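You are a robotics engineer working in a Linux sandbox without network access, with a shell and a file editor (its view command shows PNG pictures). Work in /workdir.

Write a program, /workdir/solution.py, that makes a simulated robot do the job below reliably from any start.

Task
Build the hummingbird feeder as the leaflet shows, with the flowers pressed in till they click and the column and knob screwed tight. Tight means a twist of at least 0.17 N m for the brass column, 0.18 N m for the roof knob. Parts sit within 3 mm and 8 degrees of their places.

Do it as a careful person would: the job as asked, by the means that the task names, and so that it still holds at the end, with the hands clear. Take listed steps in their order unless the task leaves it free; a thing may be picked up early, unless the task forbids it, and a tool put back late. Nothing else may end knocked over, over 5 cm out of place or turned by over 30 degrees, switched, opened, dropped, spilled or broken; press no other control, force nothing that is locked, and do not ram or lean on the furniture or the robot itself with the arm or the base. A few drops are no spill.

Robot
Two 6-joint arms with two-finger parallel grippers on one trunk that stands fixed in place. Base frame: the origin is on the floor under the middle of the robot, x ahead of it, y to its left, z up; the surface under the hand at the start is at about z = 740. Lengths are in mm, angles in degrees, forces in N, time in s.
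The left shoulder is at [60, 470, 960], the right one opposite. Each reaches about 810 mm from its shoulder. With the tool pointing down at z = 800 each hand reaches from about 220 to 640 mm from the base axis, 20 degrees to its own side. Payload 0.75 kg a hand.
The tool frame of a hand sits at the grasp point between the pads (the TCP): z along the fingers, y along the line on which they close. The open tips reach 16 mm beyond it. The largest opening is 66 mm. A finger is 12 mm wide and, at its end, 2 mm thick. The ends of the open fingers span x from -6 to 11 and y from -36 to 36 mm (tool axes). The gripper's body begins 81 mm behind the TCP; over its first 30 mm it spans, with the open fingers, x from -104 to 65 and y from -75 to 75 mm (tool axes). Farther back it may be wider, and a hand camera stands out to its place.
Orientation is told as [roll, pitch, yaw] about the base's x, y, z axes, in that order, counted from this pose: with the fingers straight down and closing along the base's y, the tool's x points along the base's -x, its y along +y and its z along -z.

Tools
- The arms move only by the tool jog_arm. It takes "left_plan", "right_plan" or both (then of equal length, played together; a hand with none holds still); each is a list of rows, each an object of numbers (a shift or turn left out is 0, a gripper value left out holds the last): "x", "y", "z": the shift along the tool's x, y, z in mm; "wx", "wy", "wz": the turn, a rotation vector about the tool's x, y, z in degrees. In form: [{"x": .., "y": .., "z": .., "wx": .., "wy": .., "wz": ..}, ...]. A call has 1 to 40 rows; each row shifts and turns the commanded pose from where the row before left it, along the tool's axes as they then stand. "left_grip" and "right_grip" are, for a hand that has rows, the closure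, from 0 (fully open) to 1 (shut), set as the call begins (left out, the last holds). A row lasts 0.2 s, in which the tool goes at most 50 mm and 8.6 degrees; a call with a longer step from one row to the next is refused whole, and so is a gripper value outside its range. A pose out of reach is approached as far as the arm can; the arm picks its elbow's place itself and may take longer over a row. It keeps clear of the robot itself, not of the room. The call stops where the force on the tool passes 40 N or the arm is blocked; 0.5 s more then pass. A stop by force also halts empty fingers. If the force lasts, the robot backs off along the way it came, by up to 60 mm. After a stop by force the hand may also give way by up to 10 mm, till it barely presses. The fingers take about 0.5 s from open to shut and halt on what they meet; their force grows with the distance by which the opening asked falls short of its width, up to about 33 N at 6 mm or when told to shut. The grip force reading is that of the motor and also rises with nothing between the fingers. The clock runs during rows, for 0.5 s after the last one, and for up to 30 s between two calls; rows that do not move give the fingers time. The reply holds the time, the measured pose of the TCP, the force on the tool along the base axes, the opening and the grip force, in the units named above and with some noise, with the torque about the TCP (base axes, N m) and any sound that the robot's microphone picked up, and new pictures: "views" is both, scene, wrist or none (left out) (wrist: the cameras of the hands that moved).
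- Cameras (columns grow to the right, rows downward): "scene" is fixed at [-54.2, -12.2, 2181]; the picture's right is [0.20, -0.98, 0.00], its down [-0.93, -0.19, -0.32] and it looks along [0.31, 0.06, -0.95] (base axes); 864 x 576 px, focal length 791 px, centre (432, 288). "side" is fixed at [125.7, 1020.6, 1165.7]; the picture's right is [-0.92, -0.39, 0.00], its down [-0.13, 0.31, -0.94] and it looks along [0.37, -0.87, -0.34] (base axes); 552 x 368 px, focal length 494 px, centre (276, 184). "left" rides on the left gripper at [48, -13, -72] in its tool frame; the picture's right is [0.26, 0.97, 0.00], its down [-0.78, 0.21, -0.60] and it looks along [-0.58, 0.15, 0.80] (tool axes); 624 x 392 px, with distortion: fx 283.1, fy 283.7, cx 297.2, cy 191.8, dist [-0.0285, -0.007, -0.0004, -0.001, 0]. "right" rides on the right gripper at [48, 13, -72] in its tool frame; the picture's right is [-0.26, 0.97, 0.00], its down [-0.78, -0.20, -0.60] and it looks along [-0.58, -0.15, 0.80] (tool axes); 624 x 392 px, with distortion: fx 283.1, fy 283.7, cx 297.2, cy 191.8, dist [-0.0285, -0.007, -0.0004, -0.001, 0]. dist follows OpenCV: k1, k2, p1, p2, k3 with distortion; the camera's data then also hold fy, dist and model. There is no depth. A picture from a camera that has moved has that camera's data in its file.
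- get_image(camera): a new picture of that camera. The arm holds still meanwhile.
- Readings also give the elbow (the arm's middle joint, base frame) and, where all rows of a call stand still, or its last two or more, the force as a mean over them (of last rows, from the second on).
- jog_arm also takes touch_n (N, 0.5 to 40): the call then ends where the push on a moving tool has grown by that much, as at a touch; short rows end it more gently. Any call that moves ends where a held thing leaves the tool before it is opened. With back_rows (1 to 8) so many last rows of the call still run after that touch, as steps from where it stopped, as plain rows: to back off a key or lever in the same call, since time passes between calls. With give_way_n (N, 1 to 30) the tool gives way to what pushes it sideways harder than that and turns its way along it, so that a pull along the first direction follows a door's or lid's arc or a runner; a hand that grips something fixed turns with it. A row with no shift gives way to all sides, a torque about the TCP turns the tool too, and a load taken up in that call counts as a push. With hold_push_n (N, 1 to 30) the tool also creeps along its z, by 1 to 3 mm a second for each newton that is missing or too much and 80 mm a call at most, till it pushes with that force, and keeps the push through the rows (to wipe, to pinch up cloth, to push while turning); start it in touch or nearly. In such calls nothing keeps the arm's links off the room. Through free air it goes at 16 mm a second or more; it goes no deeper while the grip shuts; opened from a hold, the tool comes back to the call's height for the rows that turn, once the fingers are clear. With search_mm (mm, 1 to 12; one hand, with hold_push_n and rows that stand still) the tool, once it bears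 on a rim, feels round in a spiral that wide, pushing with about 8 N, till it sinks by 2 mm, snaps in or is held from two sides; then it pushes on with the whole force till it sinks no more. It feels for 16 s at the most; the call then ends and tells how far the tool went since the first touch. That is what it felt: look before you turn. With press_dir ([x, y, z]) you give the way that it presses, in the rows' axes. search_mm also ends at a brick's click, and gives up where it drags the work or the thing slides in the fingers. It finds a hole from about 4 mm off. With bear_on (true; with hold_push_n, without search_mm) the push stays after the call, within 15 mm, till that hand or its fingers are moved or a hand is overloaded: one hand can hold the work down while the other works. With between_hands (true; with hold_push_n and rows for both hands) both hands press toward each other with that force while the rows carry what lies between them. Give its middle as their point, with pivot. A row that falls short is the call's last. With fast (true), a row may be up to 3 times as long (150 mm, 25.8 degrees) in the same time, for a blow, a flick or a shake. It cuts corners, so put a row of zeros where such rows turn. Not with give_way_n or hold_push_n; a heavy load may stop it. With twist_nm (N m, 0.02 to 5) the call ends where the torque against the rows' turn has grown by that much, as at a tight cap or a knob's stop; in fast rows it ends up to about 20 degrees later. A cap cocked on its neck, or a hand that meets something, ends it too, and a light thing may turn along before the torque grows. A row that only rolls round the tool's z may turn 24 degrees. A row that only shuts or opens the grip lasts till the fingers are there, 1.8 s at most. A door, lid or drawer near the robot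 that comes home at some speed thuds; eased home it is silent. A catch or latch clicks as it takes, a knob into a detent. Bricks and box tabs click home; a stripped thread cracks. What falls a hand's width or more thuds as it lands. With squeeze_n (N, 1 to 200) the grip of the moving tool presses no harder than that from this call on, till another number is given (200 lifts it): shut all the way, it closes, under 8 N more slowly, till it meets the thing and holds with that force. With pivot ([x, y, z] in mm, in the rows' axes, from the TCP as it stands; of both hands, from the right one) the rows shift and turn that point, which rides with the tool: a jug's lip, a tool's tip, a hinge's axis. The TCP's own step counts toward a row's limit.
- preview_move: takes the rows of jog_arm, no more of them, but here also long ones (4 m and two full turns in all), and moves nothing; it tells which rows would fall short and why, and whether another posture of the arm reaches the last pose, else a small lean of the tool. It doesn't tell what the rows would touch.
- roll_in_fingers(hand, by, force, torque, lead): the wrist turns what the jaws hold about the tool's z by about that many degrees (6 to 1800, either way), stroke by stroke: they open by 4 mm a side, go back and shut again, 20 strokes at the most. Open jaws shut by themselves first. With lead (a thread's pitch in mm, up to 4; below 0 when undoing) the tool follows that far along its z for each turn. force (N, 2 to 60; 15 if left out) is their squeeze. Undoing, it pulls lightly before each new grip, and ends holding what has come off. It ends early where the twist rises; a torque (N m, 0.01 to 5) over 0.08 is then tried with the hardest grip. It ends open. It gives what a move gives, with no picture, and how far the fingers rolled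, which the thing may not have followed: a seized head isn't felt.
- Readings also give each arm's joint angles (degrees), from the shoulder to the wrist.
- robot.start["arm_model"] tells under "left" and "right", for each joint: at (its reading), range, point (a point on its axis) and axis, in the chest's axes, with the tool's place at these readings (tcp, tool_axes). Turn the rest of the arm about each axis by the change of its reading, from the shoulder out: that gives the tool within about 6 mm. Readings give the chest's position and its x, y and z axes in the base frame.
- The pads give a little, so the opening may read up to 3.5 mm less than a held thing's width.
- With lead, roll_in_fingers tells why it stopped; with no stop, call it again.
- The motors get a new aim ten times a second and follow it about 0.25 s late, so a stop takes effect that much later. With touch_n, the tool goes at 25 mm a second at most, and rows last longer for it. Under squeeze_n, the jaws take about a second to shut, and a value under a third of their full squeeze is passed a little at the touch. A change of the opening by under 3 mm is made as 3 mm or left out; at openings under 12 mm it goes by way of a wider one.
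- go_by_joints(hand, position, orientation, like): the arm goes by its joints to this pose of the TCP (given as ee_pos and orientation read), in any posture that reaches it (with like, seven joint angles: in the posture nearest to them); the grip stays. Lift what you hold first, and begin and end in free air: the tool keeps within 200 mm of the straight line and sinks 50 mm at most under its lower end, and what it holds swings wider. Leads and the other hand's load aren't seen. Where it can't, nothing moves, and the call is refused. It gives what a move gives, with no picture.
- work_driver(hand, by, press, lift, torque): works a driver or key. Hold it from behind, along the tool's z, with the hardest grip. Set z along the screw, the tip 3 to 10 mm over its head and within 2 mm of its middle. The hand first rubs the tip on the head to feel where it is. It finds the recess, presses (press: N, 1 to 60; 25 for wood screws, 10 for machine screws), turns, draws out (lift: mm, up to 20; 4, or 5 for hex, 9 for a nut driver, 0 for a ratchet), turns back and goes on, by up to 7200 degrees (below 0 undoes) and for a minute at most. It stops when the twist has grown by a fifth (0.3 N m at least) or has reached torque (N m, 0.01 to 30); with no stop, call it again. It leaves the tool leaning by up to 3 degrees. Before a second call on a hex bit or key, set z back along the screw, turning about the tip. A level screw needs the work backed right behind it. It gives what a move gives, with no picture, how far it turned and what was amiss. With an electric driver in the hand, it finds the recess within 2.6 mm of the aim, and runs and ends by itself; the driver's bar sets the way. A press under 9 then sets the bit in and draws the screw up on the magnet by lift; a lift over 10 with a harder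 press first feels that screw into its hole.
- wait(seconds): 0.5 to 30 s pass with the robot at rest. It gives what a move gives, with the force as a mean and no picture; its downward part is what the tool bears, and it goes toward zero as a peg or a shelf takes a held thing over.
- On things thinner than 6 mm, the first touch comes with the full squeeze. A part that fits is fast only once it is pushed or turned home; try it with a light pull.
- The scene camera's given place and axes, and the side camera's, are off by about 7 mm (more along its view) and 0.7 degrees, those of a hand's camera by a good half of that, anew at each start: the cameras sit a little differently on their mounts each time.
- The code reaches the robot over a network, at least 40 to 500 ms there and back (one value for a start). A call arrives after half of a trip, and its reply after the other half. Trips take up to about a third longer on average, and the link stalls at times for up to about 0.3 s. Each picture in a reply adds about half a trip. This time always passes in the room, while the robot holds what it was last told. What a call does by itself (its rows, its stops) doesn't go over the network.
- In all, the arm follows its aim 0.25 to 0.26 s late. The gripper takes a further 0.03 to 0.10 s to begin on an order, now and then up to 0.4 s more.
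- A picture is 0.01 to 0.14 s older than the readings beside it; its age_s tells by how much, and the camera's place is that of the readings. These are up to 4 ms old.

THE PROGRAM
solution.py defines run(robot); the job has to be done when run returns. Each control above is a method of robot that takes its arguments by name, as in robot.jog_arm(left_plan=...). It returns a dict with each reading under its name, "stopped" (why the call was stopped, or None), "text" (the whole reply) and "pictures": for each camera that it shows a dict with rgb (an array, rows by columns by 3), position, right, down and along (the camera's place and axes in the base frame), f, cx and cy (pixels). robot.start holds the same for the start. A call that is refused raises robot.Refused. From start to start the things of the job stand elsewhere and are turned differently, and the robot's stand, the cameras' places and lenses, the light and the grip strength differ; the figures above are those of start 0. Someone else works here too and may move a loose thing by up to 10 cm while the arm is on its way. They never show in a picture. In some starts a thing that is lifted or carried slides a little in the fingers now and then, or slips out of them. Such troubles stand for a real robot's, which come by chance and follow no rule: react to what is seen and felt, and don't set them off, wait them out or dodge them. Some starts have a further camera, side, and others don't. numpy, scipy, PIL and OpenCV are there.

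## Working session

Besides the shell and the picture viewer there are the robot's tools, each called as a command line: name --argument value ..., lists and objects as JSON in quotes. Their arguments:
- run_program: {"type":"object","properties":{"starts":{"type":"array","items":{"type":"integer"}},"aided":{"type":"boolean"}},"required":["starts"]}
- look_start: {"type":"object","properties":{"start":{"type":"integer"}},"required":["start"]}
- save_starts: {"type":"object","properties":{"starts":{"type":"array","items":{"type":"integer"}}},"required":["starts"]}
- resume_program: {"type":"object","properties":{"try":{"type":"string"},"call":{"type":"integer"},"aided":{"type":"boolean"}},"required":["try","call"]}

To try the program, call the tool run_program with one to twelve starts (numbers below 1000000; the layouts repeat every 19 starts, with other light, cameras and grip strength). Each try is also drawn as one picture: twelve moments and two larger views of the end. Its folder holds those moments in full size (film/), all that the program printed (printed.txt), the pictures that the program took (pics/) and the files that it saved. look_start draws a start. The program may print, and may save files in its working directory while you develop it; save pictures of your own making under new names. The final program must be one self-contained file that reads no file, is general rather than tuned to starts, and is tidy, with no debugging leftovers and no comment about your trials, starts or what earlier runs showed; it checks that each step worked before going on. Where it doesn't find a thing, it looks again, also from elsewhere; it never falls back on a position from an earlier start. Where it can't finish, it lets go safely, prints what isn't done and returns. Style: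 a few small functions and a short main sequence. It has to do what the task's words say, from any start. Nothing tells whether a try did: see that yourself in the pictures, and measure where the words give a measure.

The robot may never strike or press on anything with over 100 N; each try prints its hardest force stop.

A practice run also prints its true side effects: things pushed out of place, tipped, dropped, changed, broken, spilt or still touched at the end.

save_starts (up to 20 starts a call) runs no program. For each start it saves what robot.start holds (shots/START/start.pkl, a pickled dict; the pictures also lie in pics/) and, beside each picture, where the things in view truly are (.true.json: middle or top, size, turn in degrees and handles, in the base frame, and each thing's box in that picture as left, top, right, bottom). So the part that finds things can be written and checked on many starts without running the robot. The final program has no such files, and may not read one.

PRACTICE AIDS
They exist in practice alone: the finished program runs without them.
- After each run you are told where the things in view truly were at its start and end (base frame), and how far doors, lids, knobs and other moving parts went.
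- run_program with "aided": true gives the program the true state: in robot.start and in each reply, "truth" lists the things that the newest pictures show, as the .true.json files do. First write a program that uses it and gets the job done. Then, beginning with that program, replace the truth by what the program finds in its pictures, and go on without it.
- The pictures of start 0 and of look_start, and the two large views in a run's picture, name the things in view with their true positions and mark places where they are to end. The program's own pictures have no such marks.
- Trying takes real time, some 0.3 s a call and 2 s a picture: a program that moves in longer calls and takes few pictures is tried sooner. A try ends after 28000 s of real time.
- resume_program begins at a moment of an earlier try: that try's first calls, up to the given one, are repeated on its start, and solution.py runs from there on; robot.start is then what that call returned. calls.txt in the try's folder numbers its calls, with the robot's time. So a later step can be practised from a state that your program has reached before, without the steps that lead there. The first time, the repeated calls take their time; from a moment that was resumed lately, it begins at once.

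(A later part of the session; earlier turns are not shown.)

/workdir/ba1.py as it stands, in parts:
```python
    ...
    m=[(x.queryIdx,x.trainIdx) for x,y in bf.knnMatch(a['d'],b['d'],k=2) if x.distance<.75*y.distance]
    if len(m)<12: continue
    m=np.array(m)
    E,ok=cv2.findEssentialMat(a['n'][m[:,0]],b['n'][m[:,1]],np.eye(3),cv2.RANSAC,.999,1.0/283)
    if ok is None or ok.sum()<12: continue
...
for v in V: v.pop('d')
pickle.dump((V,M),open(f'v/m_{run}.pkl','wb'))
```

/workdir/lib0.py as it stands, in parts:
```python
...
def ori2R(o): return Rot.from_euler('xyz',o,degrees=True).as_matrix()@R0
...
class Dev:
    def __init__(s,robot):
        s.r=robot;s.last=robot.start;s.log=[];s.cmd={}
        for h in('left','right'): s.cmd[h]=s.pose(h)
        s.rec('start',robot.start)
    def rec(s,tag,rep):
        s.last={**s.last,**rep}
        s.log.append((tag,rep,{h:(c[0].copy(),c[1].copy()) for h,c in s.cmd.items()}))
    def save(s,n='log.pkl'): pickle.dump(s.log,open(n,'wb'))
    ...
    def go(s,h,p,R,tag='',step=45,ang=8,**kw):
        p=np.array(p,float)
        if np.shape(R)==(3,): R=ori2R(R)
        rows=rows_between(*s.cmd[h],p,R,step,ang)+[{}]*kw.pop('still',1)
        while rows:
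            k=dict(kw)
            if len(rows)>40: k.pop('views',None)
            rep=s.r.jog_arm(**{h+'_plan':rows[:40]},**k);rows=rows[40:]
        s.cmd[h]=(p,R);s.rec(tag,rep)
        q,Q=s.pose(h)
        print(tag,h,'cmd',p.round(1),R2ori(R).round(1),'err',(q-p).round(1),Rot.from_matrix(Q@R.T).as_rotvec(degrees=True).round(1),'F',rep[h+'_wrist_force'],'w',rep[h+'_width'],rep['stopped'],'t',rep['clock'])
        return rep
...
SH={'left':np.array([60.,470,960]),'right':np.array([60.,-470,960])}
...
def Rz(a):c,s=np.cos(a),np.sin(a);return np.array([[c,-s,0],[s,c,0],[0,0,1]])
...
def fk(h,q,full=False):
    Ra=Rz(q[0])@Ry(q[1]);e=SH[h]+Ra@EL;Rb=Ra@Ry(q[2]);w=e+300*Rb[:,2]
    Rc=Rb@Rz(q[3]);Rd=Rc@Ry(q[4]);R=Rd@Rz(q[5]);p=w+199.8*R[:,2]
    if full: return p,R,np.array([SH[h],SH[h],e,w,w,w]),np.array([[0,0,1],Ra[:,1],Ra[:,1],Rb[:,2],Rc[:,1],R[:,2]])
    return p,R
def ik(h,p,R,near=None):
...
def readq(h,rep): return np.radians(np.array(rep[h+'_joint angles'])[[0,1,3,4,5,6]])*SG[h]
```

View /workdir/v/a.png

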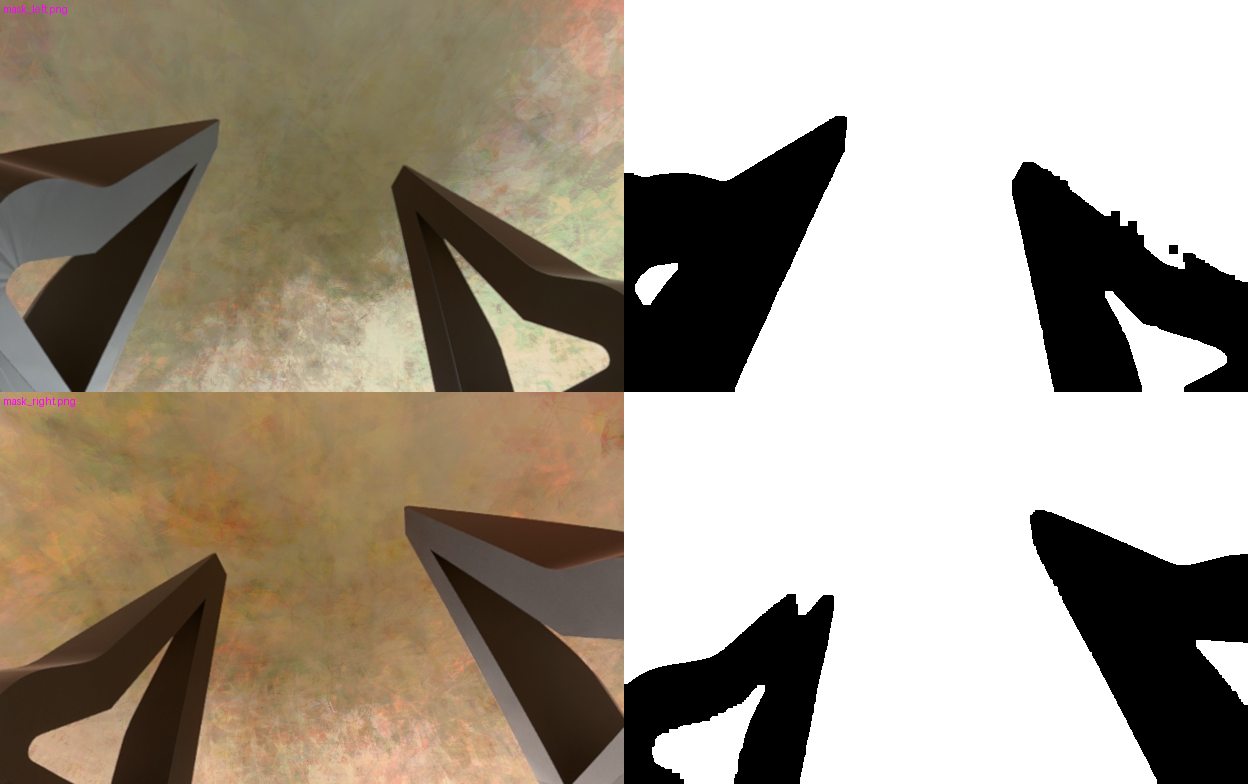

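```bash
cd /workdir; cat > ba2.py <<'E'
from lib0 import *
import sys
from scipy.sparse import coo_matrix
from scipy.sparse.csgraph import connected_components
np.set_printoptions(precision=2,suppress=True,linewidth=200)
run=sys.argv[1]
V,M=pickle.load(open(f'v/m_{run}.pkl','rb'))
off=np.cumsum([0]+[len(v['n']) for v in V]);N=off[-1]
cam=np.concatenate([[i]*len(v['n']) for i,v in enumerate(V)]);xy=np.concatenate([v['n'] for v in V])
Rs=np.array([Rot.from_matrix(v['R']).as_matrix() for v in V]);ps=np.array([v['p'] for v in V]);Rs0=Rs.copy();ps0=ps.copy()
def rays(ix):
    d=np.einsum('nij,nj->ni',Rs[cam[ix]],np.c_[xy[ix],np.ones(len(ix))]);return d/np.linalg.norm(d,axis=1,keepdims=True)
E=np.concatenate([np.c_[off[i]+m[:,0],off[j]+m[:,1]] for i,j,m in M])
def skew(v):
    S=np.zeros(v.shape[:-1]+(3,3));S[...,0,1]=-v[...,2];S[...,0,2]=v[...,1];S[...,1,2]=-v[...,0];return S-np.swapaxes(S,-1,-2)
for thr in(0.15,0.02,0.006,0.004):
    a,b=rays(E[:,0]),rays(E[:,1]);t=ps[cam[E[:,1]]]-ps[cam[E[:,0]]];t/=np.linalg.norm(t,axis=1,keepdims=True)
    n=np.cross(t,a);n/=np.linalg.norm(n,axis=1,keepdims=True)
    e=E[np.abs((n*b).sum(1))<thr]
    nc,lab=connected_components(coo_matrix((np.ones(len(e)),(e[:,0],e[:,1])),(N,N)),directed=False)
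    cnt=np.bincount(lab);ix=np.where(cnt[lab]>=3)[0];u,tr=np.unique(lab[ix],return_inverse=True)
    d=rays(ix);P=np.eye(3)-d[:,:,None]*d[:,None];A=np.zeros((len(u),3,3));B=np.zeros((len(u),3))
    np.add.at(A,tr,P);np.add.at(B,tr,np.einsum('nij,nj->ni',P,ps[cam[ix]]))
    X=np.linalg.solve(A+1e-9*np.eye(3),B[...,None])[...,0]
    Y=np.einsum('nji,nj->ni',Rs[cam[ix]],X[tr]-ps[cam[ix]])
    bad=np.zeros(len(u),bool);bad[tr[Y[:,2]<50]]=True;bad|=np.linalg.eigvalsh(A)[:,0]<0.01
    k=~bad[tr];ix=ix[k];u2,tr=np.unique(tr[k],return_inverse=True);X=X[u2];c=cam[ix];n=len(V)
    for it,s in enumerate(np.geomspace(max(thr*100,1),.6,14)):
        Y=np.einsum('nji,nj->ni',Rs[c],X[tr]-ps[c]);Y[:,2]=np.maximum(Y[:,2],20);r=(Y[:,:2]/Y[:,2:]-xy[ix])*283
        w=1/(1+(r**2).sum(1)/s**2)
        Jp=np.zeros((len(ix),2,3));Jp[:,0,0]=Jp[:,1,1]=1/Y[:,2];Jp[:,:,2]=-Y[:,:2]/Y[:,2:]**2;Jp*=283
        JX=Jp@np.swapaxes(Rs[c],1,2);Jc=np.concatenate([-JX,JX@skew(X[tr]-ps[c])],2)
        U=np.zeros((n,6,6));np.add.at(U,c,w[:,None,None]*np.swapaxes(Jc,1,2)@Jc);gc=np.zeros((n,6));np.add.at(gc,c,w[:,None]*np.einsum('nij,ni->nj',Jc,r))
        pw=np.array([1/30**2]*3+[1/.2**2]*3);U+=np.diag(pw);gc+=pw*np.c_[ps-ps0,Rot.from_matrix(Rs@np.swapaxes(Rs0,1,2)).as_rotvec()]
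        Vv=np.zeros((len(X),3,3));np.add.at(Vv,tr,w[:,None,None]*np.swapaxes(JX,1,2)@JX);gx=np.zeros((len(X),3));np.add.at(gx,tr,w[:,None]*np.einsum('nij,ni->nj',JX,r))
        Vi=np.linalg.inv(Vv+1e-4*np.eye(3));W=w[:,None,None]*np.swapaxes(Jc,1,2)@JX
        rr=(c[:,None,None]*6+np.arange(6)[:,None]+0*np.arange(3)).ravel();cc=(tr[:,None,None]*3+np.arange(3)+0*np.arange(6)[:,None]).ravel()
        Ws=coo_matrix((W.ravel(),(rr,cc)),(6*n,3*len(X))).tocsr();Ys=coo_matrix(((W@Vi[tr]).ravel(),(rr,cc)),(6*n,3*len(X))).tocsr()
        S=-(Ys@Ws.T).toarray()
        for i in range(n):S[6*i:6*i+6,6*i:6*i+6]+=U[i]
        dc=np.linalg.solve(S,-(gc.ravel()-Ys@gx.ravel()));dx=np.einsum('nij,nj->ni',Vi,-gx-(Ws.T@dc).reshape(-1,3));dc=dc.reshape(n,6)
        X+=dx;ps+=dc[:,:3];Rs=Rot.from_rotvec(dc[:,3:]).as_matrix()@Rs
    er=np.linalg.norm(r,axis=1);print(thr,len(ix),len(X),np.median(er),(er<1).mean())
cntc=np.bincount(c[er<1],minlength=n)
for i in range(0,n,4):print(i,V[i]['h'],cntc[i],ps[i]-ps0[i],Rot.from_matrix(Rs[i]@Rs0[i].T).as_rotvec(degrees=True),np.degrees(V[i]['q']).round())
pickle.dump((Rs,ps,X,cntc),open(f'v/ba_{run}.pkl','wb'))
E
time python3 ba2.py 004_start0; sed -i 's/if len(m)<12: continue/if len(m)<20: continue/; s/cv2.RANSAC,.999,1.0\/283)/cv2.RANSAC,.99,1.0\/283,150)/' ba1.py; (python3 ba1.py 004_start3 >/dev/null 2>&1 &  python3 ba1.py 004_start15 > /dev/null 2>&1 &) 
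```

```text
0.15 16263 1784 0.6793989171767499 0.5623193752690155
0.02 16388 1946 0.4522403224596929 0.6562728825970222
0.006 15411 1952 0.35381499606864275 0.7487508922198429
0.004 14832 1882 0.3246304102310611 0.7866774541531824
0 left 223 [11.26 -2.13  6.25] [-4.69 -1.19  7.03] [-15.  -3. 135. -29.  31.  54.]
4 left 192 [2.08 2.72 1.12] [-5.46 -0.75  6.27] [-24.   7. 123.   6.  35.  57.]
8 left 261 [ 4.13 -5.25  5.52] [-5.45  1.59  5.1 ] [-41.   6. 112.   4.  55. -25.]
12 left 173 [-2.67 -0.78 -2.41] [-5.93 -0.2   4.36] [-28.  10. 103.  13.  73.  47.]
16 left 84 [ 1.8  -3.58  5.67] [-4.79  2.26  5.1 ] [-48.  13. 103.  -5.  64. -16.]
20 left 242 [ 1.59 -0.7   3.58] [-6.53 -2.12  3.21] [-7. 15. 84. -6. 77. 97.]
24 left 211 [13.31 -4.34 16.33] [-6.24 -1.5   3.97] [ -6.  10.  94. -24.  80. -17.]
28 left 230 [ 9.8  -6.09 11.83] [-6.17  0.08  4.08] [-23.   9.  98. -10.  76. -31.]
32 left 117 [ 5.98 -0.56 15.77] [-5.6   2.43  3.53] [-39.  34.  66. -21.  72. -29.]
36 left 211 [2.06 3.77 1.63] [-5.51 -0.11  6.23] [-29.   9. 122.   7.  28.  50.]
40 right 27 [-4.9  -2.69  0.9 ] [0.48 0.59 0.56] [36. 44. 67.  2. 84. 36.]
44 right 276 [-0.89  0.26 -7.93] [ 0.37 -1.28  1.19] [ 42.  17.  95.  34.  55. -20.]
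48 right 73 [ 2.51  3.15 -0.71] [-1.68 -1.04 -0.67] [ 48.  20. 110. -34.  37. -25.]
52 right 121 [-0.04  0.95 -2.51] [-1.55 -0.25 -0.41] [ 49.  14. 109. -24.  51.   9.]
56 right 23 [-7.75  1.47  0.65] [-0.96  0.87 -0.27] [ 47.  34.  91. -27.  60. 111.]
60 right 42 [-11.15  10.96 -11.42] [ 1.13 -1.15  0.92] [ -3.  -2. 133.  38.  45. -62.]
64 right 39 [ 4.56  0.64 -1.22] [ 0.16 -0.91  0.9 ] [ 42.  44.  66.  21.  60. -64.]
68 right 255 [ 2.86 -2.3  -1.31] [-1.65 -0.5  -0.58] [ 55.  28.  83. -24.  59.  15.]
72 right 83 [-10.65  -0.38  -6.12] [ 0.41 -0.47  1.08] [38. 14. 92. 19. 66. 78.]
76 right 267 [-4.92  0.37 -7.56] [-0.4  -0.22  0.54] [ 37.   5. 100.   4.  68. -20.]
real	0m5.495s
user	0m5.417s
sys	0m0.200s
```

```bash
cd /workdir; cat > ba3.py <<'E'
from lib0 import *
import sys
from scipy.optimize import least_squares
np.set_printoptions(precision=2,suppress=True,linewidth=200)
run=sys.argv[1]
V,M=pickle.load(open(f'v/m_{run}.pkl','rb'));Rs,ps,X,cnt=pickle.load(open(f'v/ba_{run}.pkl','rb'))
rv=lambda v:Rot.from_rotvec(v,degrees=True).as_matrix()
for h in('left','right'):
    I=[i for i,v in enumerate(V) if v['h']==h and cnt[i]>70]
    T=[(np.array(V[i]['rep'][h+'_ee_pos']),ori2R(V[i]['rep'][h+'_orientation'])) for i in I]
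    cp=np.mean([R.T@(V[i]['p']-p) for i,(p,R) in zip(I,T)],0);cR=Rot.from_matrix([R.T@V[i]['R'] for i,(p,R) in zip(I,T)]).mean().as_matrix()
    print(h,len(I),cp,cR.round(4).tolist())
    for name in('gauge+mount','+offs','+offs+flex','+offs+back','+offs+gain','+offs+sin','all'):
        def res(x,det=False):
            out=[]
            for i in I:
                q=V[i]['q'];p,R,P,A=fk(h,q,True)
                tau=np.array([np.cross(P[3]-P[j],[0,0,-1])@A[j]/300*(j<3)+np.cross(p-P[j],[0,0,-1])@A[j]/600 for j in range(6)])
                dq=np.zeros(6)
                if name!='gauge+mount':dq+=x[13:19]
                if 'flex' in name or name=='all':dq+=x[19:25]*tau
                if 'back' in name or name=='all':dq+=x[25:31]*np.sign(V[i]['qc']-q+np.radians([0,.6,0,0,0,0]))
                if 'gain' in name or 'sin' in name or name=='all':dq+=x[31:37]*np.sin(q)
                if 'sin' in name or name=='all':dq+=x[37:43]*np.cos(q)
                p,R=fk(h,q+np.radians(dq));pc=p+R@(cp+x[7:10]);Rc=R@rv(x[10:13])@cR
                G=rv(x[3:6]);o=np.array([450,0,800]);pt=G@(ps[i]-o)*(1+x[6]/100)+o+x[:3]
                out.append(np.r_[pt-pc,Rot.from_matrix(G@Rs[i]@Rc.T).as_rotvec(degrees=True)*4])
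            if det:return np.array(out)
            return np.r_[np.ravel(out),x*.03]
        s=least_squares(res,np.zeros(43),loss='soft_l1');r=res(s.x,True);x=s.x
        print(name,'rms',np.sqrt((r**2).mean(0))/[1,1,1,4,4,4],'\n    G',x[:7],'mount',x[7:13],'off',x[13:19],'\n    ',*[x[k:k+6] for k in(19,25,31,37) if np.abs(x[k:k+6]).max()>1e-3])
E
python3 ba3.py 004_start0
```

```text
left 37 [ 48.4  -11.93 -72.69] [[0.2543, -0.7762, -0.577], [0.9671, 0.204, 0.1518], [-0.0001, -0.5966, 0.8026]]
gauge+mount rms [2.78 3.14 5.87 1.59 3.09 1.51] 
    G [ -5.62  -0.07 -18.75   2.41   1.34   1.68   1.44] mount [ -0.83 -13.93  -1.68   2.37  -0.6   -6.15] off [0. 0. 0. 0. 0. 0.] 
    
+offs rms [0.25 0.39 0.41 0.05 0.07 0.07] 
    G [ 4.83 -6.75 -6.79 -0.48  1.41  2.04  1.46] mount [ 1.49 -4.6   0.57 -0.08  0.17  1.01] off [ 2.47  0.22 -0.42 -6.99 -1.5  -2.54] 
    
+offs+flex rms [0.26 0.39 0.4  0.05 0.07 0.07] 
    G [ 4.55 -6.46 -7.62 -0.43  1.47  2.06  1.44] mount [ 1.48 -4.61  0.78 -0.08  0.2   1.01] off [ 2.47  0.14 -0.33 -6.97 -1.51 -2.55] 
     [ 0.    0.05 -0.03  0.37  0.39  0.  ]
+offs+back rms [0.25 0.38 0.38 0.05 0.07 0.07] 
    G [ 4.79 -6.72 -6.51 -0.49  1.4   2.04  1.43] mount [ 1.45 -4.61  0.57 -0.08  0.17  1.02] off [ 2.47  0.19 -0.41 -6.99 -1.49 -2.54] 
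     [-0.    0.02 -0.    0.01 -0.01  0.01]
+offs+gain rms [0.25 0.39 0.4  0.05 0.07 0.07] 
    G [ 4.52 -6.43 -7.45 -0.43  1.47  2.06  1.47] mount [ 1.46 -4.61  0.77 -0.08  0.19  1.  ] off [ 2.49  0.16 -0.34 -6.98 -1.4  -2.55] 
     [ 0.03  0.1  -0.01 -0.1  -0.1   0.05]
+offs+sin rms [0.24 0.37 0.38 0.05 0.07 0.05] 
    G [ 3.56 -5.28 -6.83 -0.43  1.52  2.03  1.06] mount [ 1.24 -4.57  0.42 -0.07  0.22  0.99] off [ 2.31 -0.11  0.09 -7.18 -1.79 -2.58] 
     [-0.17 -0.19 -0.22 -0.09  0.07  0.02] [0.07 0.31 0.38 0.19 0.32 0.1 ]
all rms [0.25 0.35 0.36 0.05 0.07 0.05] 
    G [ 3.35 -5.05 -6.16 -0.44  1.5   2.02  0.95] mount [ 1.18 -4.52  0.18 -0.07  0.2   0.98] off [ 2.3   0.2   0.38 -7.18 -1.8  -2.56] 
     [ 0.   -0.06 -0.28  0.15 -0.13  0.  ] [-0.    0.01 -0.    0.01  0.    0.02] [-0.21 -0.26 -0.07 -0.03  0.04  0.01] [0.04 0.09 0.53 0.18 0.39 0.11]
right 26 [ 47.91  12.46 -71.64] [[-0.2576, -0.7753, -0.5766], [0.9662, -0.2069, -0.1536], [-0.0002, -0.5967, 0.8025]]
gauge+mount rms [0.85 0.57 0.9  0.6  0.43 0.23] 
    G [-3.83 -0.35 -4.88 -0.91  0.91  2.08  2.  ] mount [ 2.87 -5.58  0.95 -0.01  1.49 -2.6 ] off [0. 0. 0. 0. 0. 0.] 
    
+offs rms [0.26 0.24 0.33 0.04 0.06 0.05] 
    G [-5.2  -6.67 -0.66 -0.99  1.3   1.63  1.56] mount [ 2.07 -3.15 -0.56  0.21  0.22  0.27] off [-0.4  -0.18 -0.1   0.06  1.99 -2.81] 
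    
+offs+flex rms [0.26 0.24 0.32 0.04 0.06 0.05] 
    G [-5.05 -6.49  0.35 -0.94  1.24  1.64  1.57] mount [ 2.07 -3.15 -0.73  0.22  0.22  0.27] off [-0.4  -0.25  0.01  0.06  2.01 -2.81] 
     [ 0.    0.   -0.09 -0.25 -0.16  0.  ]
+offs+back rms [0.26 0.23 0.32 0.04 0.06 0.05] 
    G [-5.14 -6.61 -0.25 -0.97  1.28  1.63  1.53] mount [ 2.03 -3.14 -0.53  0.21  0.23  0.27] off [-0.4  -0.21 -0.1   0.05  1.99 -2.8 ] 
     [ 0.   -0.01 -0.01 -0.02 -0.   -0.03]
+offs+gain rms [0.26 0.24 0.32 0.04 0.06 0.04] 
    G [-5.23 -6.71  0.13 -0.96  1.25  1.63  1.61] mount [ 2.11 -3.14 -0.6   0.2   0.22  0.27] off [-0.48 -0.31  0.02  0.04  1.92 -2.8 ] 
     [ 0.12  0.02 -0.07  0.05  0.09 -0.02]
+offs+sin rms [0.25 0.24 0.3  0.04 0.05 0.04] 
    G [-4.96 -6.35 -0.22 -0.94  1.24  1.61  1.85] mount [ 2.19 -3.14 -0.36  0.22  0.22  0.24] off [-0.42 -0.5   0.07 -0.07  1.7  -2.85] 
     [ 0.18  0.25 -0.16  0.06  0.39 -0.01] [-0.15  0.1  -0.2   0.13  0.03  0.09]
all rms [0.26 0.22 0.27 0.04 0.05 0.04] 
    G [-4.9  -6.32  0.56 -0.91  1.21  1.6   1.79] mount [ 2.16 -3.13 -0.42  0.21  0.22  0.24] off [-0.39 -0.35  0.22  0.05  1.65 -2.84] 
     [ 0.   -0.06 -0.14  0.41  0.16 -0.  ] [-0.   -0.01 -0.01 -0.02 -0.   -0.02] [ 0.14  0.27 -0.12  0.16  0.44  0.01] [-0.16  0.02 -0.14 -0.    0.05  0.1 ]
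```

```bash
cd /workdir; sleep 100; ls v/*.pkl; cat > ba4.py <<'E'
from lib0 import *
import sys
from scipy.optimize import least_squares
np.set_printoptions(precision=2,suppress=True,linewidth=200)
run=sys.argv[1]
V,M=pickle.load(open(f'v/m_{run}.pkl','rb'));Rs,ps,X,cnt=pickle.load(open(f'v/ba_{run}.pkl','rb'))
rv=lambda v:Rot.from_rotvec(v,degrees=True).as_matrix()
D={}
for h in('left','right'):
    I=[i for i,v in enumerate(V) if v['h']==h and cnt[i]>60]
    T=[(np.array(V[i]['rep'][h+'_ee_pos']),ori2R(V[i]['rep'][h+'_orientation'])) for i in I]
    cp=np.mean([R.T@(V[i]['p']-p) for i,(p,R) in zip(I,T)],0);cR=Rot.from_matrix([R.T@V[i]['R'] for i,(p,R) in zip(I,T)]).mean().as_matrix()
    D[h]=I,cp,cR;print(h,len(I),cp)
for name in('offs','base','baserot'):
    def res(X,det=False):
        out=[]
        for k,h in enumerate(D):
            I,cp,cR=D[h];x=X[7+18*k:]
            for i in I:
                p,R=fk(h,V[i]['q']+np.radians(x[:6]));pc=p+R@(cp+x[6:9]);Rc=R@rv(x[9:12])@cR
                if name=='baserot':B=rv(x[15:18]*[1,1,0]);pc=B@(pc-SH[h])+SH[h];Rc=B@Rc
                if name!='offs':pc=pc+x[12:15]
                G=rv(X[3:6]);o=np.array([450,0,800]);pt=G@(ps[i]-o)*(1+X[6]/100)+o+X[:3]
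                out.append(np.r_[pt-pc,Rot.from_matrix(G@Rs[i]@Rc.T).as_rotvec(degrees=True)*4])
        if det:return np.array(out)
        return np.r_[np.ravel(out),X*.03]
    s=least_squares(res,np.zeros(43),loss='soft_l1');r=res(s.x,True);X=s.x
    print(name,'rms',np.sqrt((r**2).mean(0))/[1,1,1,4,4,4],'G',X[:7])
    for k,h in enumerate(D):
        x=X[7+18*k:];print('   ',h,'off',x[:6],'mount',x[6:12],'base',x[12:18])
E
python3 ba4.py 004_start0; for r in 004_start3 004_start15; do while [ ! -f v/m_$r.pkl ]; do sleep 5; done; sleep 2; python3 ba2.py $r | head -4 | tail -1; python3 ba4.py $r; done
```

```text
v/ba_004_start0.pkl
v/m_004_start0.pkl
v/m_004_start15.pkl
v/m_004_start3.pkl
left 38 [ 48.43 -11.94 -72.68]
right 28 [ 47.91  12.47 -71.64]
offs rms [0.47 0.45 0.55 0.09 0.09 0.08] G [ -1.49 -10.83   2.05  -0.84   1.1    1.32   1.17]
    left off [ 1.81 -0.5  -0.32 -7.11 -1.23 -2.42] mount [ 1.52 -4.41 -1.   -0.06  0.05  0.97] base [ 0. -0. -0. -0. -0. -0.]
    right off [-0.92 -0.43 -0.01  0.08  1.98 -3.05] mount [ 2.11 -3.46 -0.39  0.24  0.18  0.3 ] base [0. 0. 0. 0. 0. 0.]
base rms [0.26 0.37 0.43 0.08 0.07 0.07] G [-1.02 -6.01  0.16 -0.69  1.16  1.48  1.42]
    left off [ 1.91 -0.08 -0.48 -7.03 -1.4  -2.54] mount [ 1.46 -4.61  0.36 -0.08  0.1   1.02] base [-1.89  5.2   2.92 -0.    0.   -0.  ]
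    right off [-0.55 -0.51 -0.11  0.18  2.07 -2.82] mount [ 1.88 -3.19 -0.47  0.19  0.19  0.26] base [ 2.91  0.78 -3.08  0.    0.    0.  ]
baserot rms [0.25 0.34 0.39 0.05 0.07 0.07] G [-0.33 -6.48  1.12 -0.93  0.89  1.49  1.48]
    left off [ 1.93  0.22 -0.44 -6.99 -1.49 -2.54] mount [ 1.49 -4.61  0.53 -0.08  0.17  1.01] base [-2.16  5.4   0.49 -0.45 -0.53 -0.  ]
    right off [-0.56 -0.23 -0.12  0.08  2.   -2.81] mount [ 1.93 -3.16 -0.49  0.21  0.24  0.25] base [ 2.49  1.03 -1.61  0.01 -0.38  0.  ]
0.004 14726 2032 0.3210648679971041 0.8142740730680429
left 39 [ 48.35 -13.52 -72.68]
right 26 [ 48.65  12.98 -71.88]
offs rms [0.38 0.31 0.43 0.05 0.07 0.05] G [ 2.79 -6.19 -3.38 -0.03  0.34  0.6   2.28]
    left off [ 0.18 -0.29 -0.06 -2.46 -1.35  1.33] mount [ 5.27  0.63 -2.38  0.04 -0.28 -0.43] base [ 0.  0.  0.  0. -0.  0.]
    right off [-1.22 -0.28 -0.02  1.28  1.88 -4.29] mount [ 0.04 -4.92  4.99 -0.08  0.11 -0.11] base [0. 0. 0. 0. 0. 0.]
base rms [0.3  0.28 0.43 0.05 0.07 0.05] G [ 1.69 -3.52 -2.99  0.03  0.41  0.71  2.46]
    left off [ 0.23 -0.07 -0.15 -2.44 -1.43  1.25] mount [ 5.26  0.52 -1.98  0.05 -0.26 -0.42] base [-2.25  3.04  2.62  0.   -0.   -0.  ]
    right off [-0.98 -0.3  -0.04  1.35  1.89 -4.24] mount [ 0.06 -4.92  4.95 -0.1   0.13 -0.06] base [0.55 0.47 0.37 0.   0.   0.  ]
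baserot rms [0.29 0.28 0.42 0.04 0.06 0.05] G [ 2.83 -3.6  -0.56 -0.03 -0.15  0.72  2.48]
    left off [ 0.24  0.   -0.15 -2.41 -1.45  1.25] mount [ 5.29  0.52 -1.93  0.04 -0.24 -0.42] base [-2.88  3.01  0.91 -0.11 -0.61  0.  ]
    right off [-0.98  0.02 -0.02  1.31  1.85 -4.23] mount [ 0.09 -4.89  4.99 -0.09  0.13 -0.07] base [ 0.05  0.58 -0.35  0.19 -0.76  0.  ]
0.004 13913 1814 0.3404918277696941 0.792496226550708
left 36 [ 48.27 -12.22 -72.55]
right 26 [ 48.08  12.56 -71.88]
offs rms [0.38 0.4  0.47 0.05 0.1  0.05] G [-2.43  2.32 -3.41  0.33  0.13  0.84 -0.48]
    left off [-0.7   0.45 -0.12  1.94  1.29 -2.17] mount [-0.14 -0.84 -0.13 -0.15 -0.09 -1.43] base [ 0.  0. -0. -0.  0. -0.]
    right off [ 0.56  0.42 -0.18 -1.5   1.46 -0.52] mount [-3.39  0.44  5.09 -0.1  -0.32 -1.64] base [0. 0. 0. 0. 0. 0.]
base rms [0.3  0.34 0.42 0.05 0.09 0.05] G [-1.61  1.24 -1.59  0.31  0.11  0.8  -0.67]
    left off [-0.68  0.3  -0.    1.93  1.33 -2.07] mount [-0.12 -0.69 -0.46 -0.16 -0.11 -1.46] base [ 1.41 -2.08  0.38  0.    0.    0.  ]
    right off [ 0.4   0.37 -0.12 -1.51  1.49 -0.67] mount [-3.34  0.27  4.89 -0.09 -0.35 -1.61] base [0.2  0.84 1.22 0.   0.   0.  ]
baserot rms [0.29 0.33 0.42 0.05 0.08 0.05] G [-0.69  1.24  1.1   0.34 -0.46  0.78 -0.69]
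    left off [-0.71  0.22 -0.    1.91  1.35 -2.07] mount [-0.14 -0.68 -0.5  -0.15 -0.13 -1.46] base [ 1.01 -2.08 -0.54  0.1  -0.51  0.  ]
    right off [ 0.39  0.15 -0.1  -1.48  1.54 -0.65] mount [-3.36  0.25  4.82 -0.1  -0.38 -1.61] base [-0.32  0.85 -0.56 -0.11 -0.46  0.  ]
```

```bash
cd /workdir
python3 - <<'E'
s=open('/workdir/lib0.py').read()
s=s.replace("print(tag,h,'cmd'","if s.verbose: print(tag,h,'cmd'").replace("s.r=robot;","s.r=robot;s.verbose=False;")
open('/workdir/lib0.py','w').write(s)
E
cat > solution.py <<'E'
import sys,os,time
sys.path.insert(0,'/workdir')
from lib0 import *
def run(robot):
    d=Dev(robot)
    for h,p,o in(('right',[380,-60,950],[0,0,30]),('right',[400,-400,850],[0,0,0]),('left',[400,200,850],[-20,-10,-30])):
        d.go(h,p,o,'pre')
        q0=ik(h,*d.cmd[h],readq(h,d.last))
        for a in list(np.arange(0,2.5,.25))+list(np.arange(2.5,-2.5,-.25))+list(np.arange(-2.5,1.5,.25))+[1.25]*3+[1.3,1.35,1.4,1.45,1.5,1.55,1.6,1.65,1.7,0,0,0]:
            d.go(h,*fk(h,q0+np.radians(a)),'step'+h,still=0)
    # fingers at several openings
    for h,s in(('left',1),('right',-1)):
        d.go(h,[400,300*s,900],[0,0,0])
        for g in(0,.25,.5,.65,.8,1,0):
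            d.go(h,[400,300*s,900],[0,0,0],'grip',views='wrist',**{h+'_grip':g},still=4)
    # the hands look at each other
    d.go('right',[380,-100,1000],[0,0,0])
    d.go('left',[380,200,1000],[0,0,0])
    d.go('left',[380,120,1000],[-45,0,0]);
    d.go('left',[380,120,1000],ori2R([-45,0,0])@Rz(np.radians(90)),'look',views='both')
    for yaw in(0,45,90):
        d.go('right',[380,-100,1000],[0,0,yaw])
        d.rec('look',robot.get_image(camera='left'))
    d.save()
E
```

```text
(no output)
```

run_program --starts '[0]'

```text
start 0: the program ran to its end; ended at 257 s after 212 calls; force stops 0; side effects: none; picture: runs/005_start0/film.png
truly, at the start (base frame, mm): feeder foot middle [535.0, 43.0, 824.0], turned -90.0 degrees; ant moat middle [390.0, 308.0, 757.0], turned -125.0 degrees; bamboo spacer middle [503.0, 305.0, 757.0], turned 70.0 degrees; perch ring middle [500.0, 472.0, 750.0], turned 92.0 degrees; nectar basin middle [546.0, 194.0, 754.0], turned -86.0 degrees; feeder cover middle [549.0, -109.0, 750.0], turned -86.0 degrees; feeder roof middle [538.0, -267.0, 757.0], turned -90.0 degrees; feeder flower middle [363.0, -202.0, 753.0], turned 90.0 degrees; feeder flower middle [428.0, 136.0, 753.0], turned 38.0 degrees; feeder flower middle [327.0, -88.0, 753.0], turned -63.0 degrees; feeder flower middle [404.0, 34.0, 753.0], turned -102.0 degrees; brass column middle [346.0, -154.0, 751.0], turned -180.0 degrees; roof knob middle [436.0, -325.0, 763.0], turned 165.0 degrees; shaft cap middle [435.0, -441.0, 758.0], turned -90.0 degrees; crab trap leaflet middle [731.0, -157.0, 873.0], turned 90.0 degrees
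truly, at the end (base frame, mm): feeder foot middle [535.0, 43.0, 824.0], turned -90.0 degrees; ant moat middle [390.0, 308.0, 757.0], turned -125.0 degrees; bamboo spacer middle [503.0, 305.0, 757.0], turned 70.0 degrees; perch ring middle [500.0, 472.0, 750.0], turned 92.0 degrees; nectar basin middle [546.0, 194.0, 754.0], turned -86.0 degrees; feeder cover middle [549.0, -109.0, 750.0], turned -86.0 degrees; feeder roof middle [538.0, -267.0, 757.0], turned -90.0 degrees; feeder flower middle [363.0, -202.0, 753.0], turned 90.0 degrees; feeder flower middle [428.0, 136.0, 753.0], turned 38.0 degrees; feeder flower middle [327.0, -88.0, 753.0], turned -63.0 degrees; feeder flower middle [404.0, 34.0, 753.0], turned -102.0 degrees; brass column middle [346.0, -154.0, 751.0], turned -180.0 degrees; roof knob middle [436.0, -325.0, 763.0], turned 165.0 degrees; crab trap leaflet middle [731.0, -157.0, 873.0], turned 90.0 degrees; hummingbird feeder leaflet middle [729.0, 267.0, 873.0], turned -90.0 degrees; shaft cap middle [435.0, -441.0, 758.0], turned -90.0 degrees
```

```bash
cd /workdir; cat > f1.py <<'E'
from lib0 import *
import cv2
np.set_printoptions(precision=2,suppress=True,linewidth=200)
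L=pickle.load(open('runs/005_start0/log.pkl','rb'))
segs=[]
for tag,rep,cmd in L:
    if tag=='pre':segs.append([])
    if tag.startswith('step'):
        h=tag[4:];q=readq(h,rep);q=ik(h,np.array(rep[h+'_ee_pos']),ori2R(rep[h+'_orientation']),q);qc=ik(h,*cmd[h],q)
        p,R,P,A=fk(h,q,True);F=np.array(rep[h+'_wrist_force']);M=np.array(rep[h+'_moment'])
        tau=np.array([A[j]@(np.cross((p-P[j])/1000,F)+M) for j in range(6)])
        segs[-1].append(np.r_[np.degrees(qc),np.degrees(q),tau,rep['clock']])
img=np.full((3*270,6*270,3),255,np.uint8)
for i,s in enumerate(segs):
    s=np.array(s);print('posture',s[0,:6],'dt',np.diff(s[:,18]).mean())
    for j in range(6):
        x=s[:,j]-s[0,j];y=s[:,6+j]-s[0,j];e=y-x
        k=np.polyfit(np.radians(e),s[:,12+j],1)
        print(j,'lag range',e.min().round(2),e.max().round(2),'kp',k.round(2),'resid',np.std(s[:,12+j]-np.polyval(k,np.radians(e))).round(3))
        P=np.c_[135+x*40+j*270,135-y*40+i*270].astype(int)
        cv2.line(img,(j*270+15,i*270+255),(j*270+255,i*270+15),(200,200,200))
        cv2.polylines(img,[P],False,(0,0,0));[cv2.circle(img,tuple(map(int,p)),2,(0,0,255)) for p in P]
    print((s[-16:,6:12]-s[0,:6]).T)
cv2.imwrite('v/a.png',img)
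E
python3 f1.py; ls runs/005_start0/pics/*.png | tr '\n' ' '
```

```text
posture [52.03 35.01 59.15  0.   85.84 22.03] dt 1.0733333333333335
0 lag range -0.4 0.38 kp [35.88 -0.07] resid 0.25
1 lag range -0.97 2.17 kp [29.29 -0.11] resid 0.667
2 lag range -1.02 1.31 kp [27.17  0.13] resid 1.111
3 lag range -0.42 0.23 kp [24.45 -0.01] resid 0.123
4 lag range -0.61 1.05 kp [12.57  0.03] resid 0.767
5 lag range -0.46 0.41 kp [4.25 0.  ] resid 0.021
[[ 1.11  1.13  1.17  1.2   1.18  1.22  1.23  1.27  1.3   1.38  1.49  1.5   1.53  0.26  0.22  0.19]
 [ 0.7   0.75  0.69  0.76  0.72  0.75  0.73  0.86  0.98  1.    1.2   1.27  1.25  1.23  1.23  1.15]
 [ 1.11  1.11  1.32  1.25  1.48  1.45  1.54  1.72  1.69  1.64  1.5   1.41  1.47 -0.7  -0.88 -0.82]
 [ 1.    1.04  1.04  0.99  1.03  1.24  1.24  1.27  1.47  1.48  1.44  1.48  1.49  0.11  0.03  0.09]
 [ 1.02  1.07  0.93  1.05  0.95  1.18  1.13  1.12  1.49  1.51  1.59  1.69  1.65  1.04  1.05  0.93]
 [ 1.03  1.04  1.08  1.11  1.08  1.21  1.23  1.25  1.27  1.34  1.46  1.47  1.59  0.34  0.41  0.38]]
posture [ 11.63  11.31 118.66   0.    50.03  11.63] dt 1.085
0 lag range -0.49 0.38 kp [26.4   0.02] resid 0.161
1 lag range -0.8 1.64 kp [45.17 -0.14] resid 0.41
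2 lag range -0.42 0.73 kp [125.02  -0.55] resid 0.623
3 lag range 0.48 1.38 kp [ 8.02 -0.12] resid 0.098
4 lag range -0.97 0.55 kp [51.34 -0.  ] resid 0.257
5 lag range -1.22 -0.16 kp [2.16 0.02] resid 0.032
[[ 1.32  1.35  1.37  1.38  1.38  1.41  1.4   1.42  1.47  1.45  1.57  1.58  1.74  0.17  0.06  0.05]
 [ 0.69  0.74  0.84  0.82  0.87  0.87  0.87  0.91  0.92  0.87  0.95  0.99  1.09  1.05  0.99  0.95]
 [ 1.14  1.13  1.23  1.28  1.26  1.35  1.43  1.49  1.52  1.6   1.64  1.64  1.6   0.73  0.64  0.61]
 [ 2.18  2.2   2.24  2.24  2.27  2.17  2.21  2.27  2.17  2.18  2.23  2.27  2.18  0.98  0.87  0.85]
 [ 0.86  0.93  0.82  0.78  0.85  0.89  0.9   1.    1.07  1.04  1.52  1.58  1.65  0.31  0.18  0.14]
 [ 0.83  0.75  0.75  0.75  0.73  0.82  0.89  0.87  0.88  0.95  1.05  1.04  1.15 -0.16 -0.81 -0.79]]
posture [-29.35  20.51 107.62 -28.64  45.84  21.51] dt 1.0850000000000004
0 lag range -0.29 0.39 kp [25.64 -0.01] resid 0.25
1 lag range -1.28 1.66 kp [49.36  0.02] resid 0.325
2 lag range -0.38 0.76 kp [90.91 -0.05] resid 0.646
3 lag range -1.01 0.04 kp [26.96  0.24] resid 0.157
4 lag range -0.34 0.84 kp [27.68 -0.08] resid 0.281
5 lag range -0.27 0.76 kp [ 0.65 -0.  ] resid 0.035
[[ 1.07  1.08  1.12  1.14  1.16  1.17  1.26  1.28  1.28  1.34  1.37  1.41  1.45  0.29  0.27  0.27]
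 [ 0.53  0.57  0.57  0.61  0.65  0.71  0.66  0.93  0.92  0.91  1.01  1.    1.    1.    0.93  0.89]
 [ 0.95  0.95  0.99  0.96  1.06  1.28  1.63  1.61  1.63  1.68  1.62  1.64  1.82  0.76  0.64  0.61]
 [ 0.52  0.55  0.53  0.58  0.69  0.73  0.69  0.89  0.97  0.85  1.09  1.09  1.07 -0.55 -0.56 -0.58]
 [ 1.17  1.23  1.2   1.28  1.22  1.27  1.24  1.58  1.48  1.3   1.77  1.74  1.69  0.44  0.44  0.4 ]
 [ 1.49  1.46  1.52  1.48  1.43  1.5   1.74  1.6   1.69  1.9   1.79  1.75  1.83  0.7   0.69  0.71]]
runs/005_start0/pics/000_left.png runs/005_start0/pics/000_right.png runs/005_start0/pics/000_scene.png runs/005_start0/pics/000_side.png runs/005_start0/pics/219_left.png runs/005_start0/pics/220_left.png runs/005_start0/pics/221_left.png runs/005_start0/pics/222_left.png runs/005_start0/pics/224_left.png runs/005_start0/pics/225_left.png runs/005_start0/pics/226_left.png runs/005_start0/pics/228_right.png runs/005_start0/pics/229_right.png runs/005_start0/pics/231_right.png runs/005_start0/pics/232_right.png runs/005_start0/pics/233_right.png runs/005_start0/pics/234_right.png runs/005_start0/pics/235_right.png runs/005_start0/pics/240_left.png runs/005_start0/pics/240_scene.png runs/005_start0/pics/242_left.png runs/005_start0/pics/244_left.png runs/005_start0/pics/246_left.png 
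```

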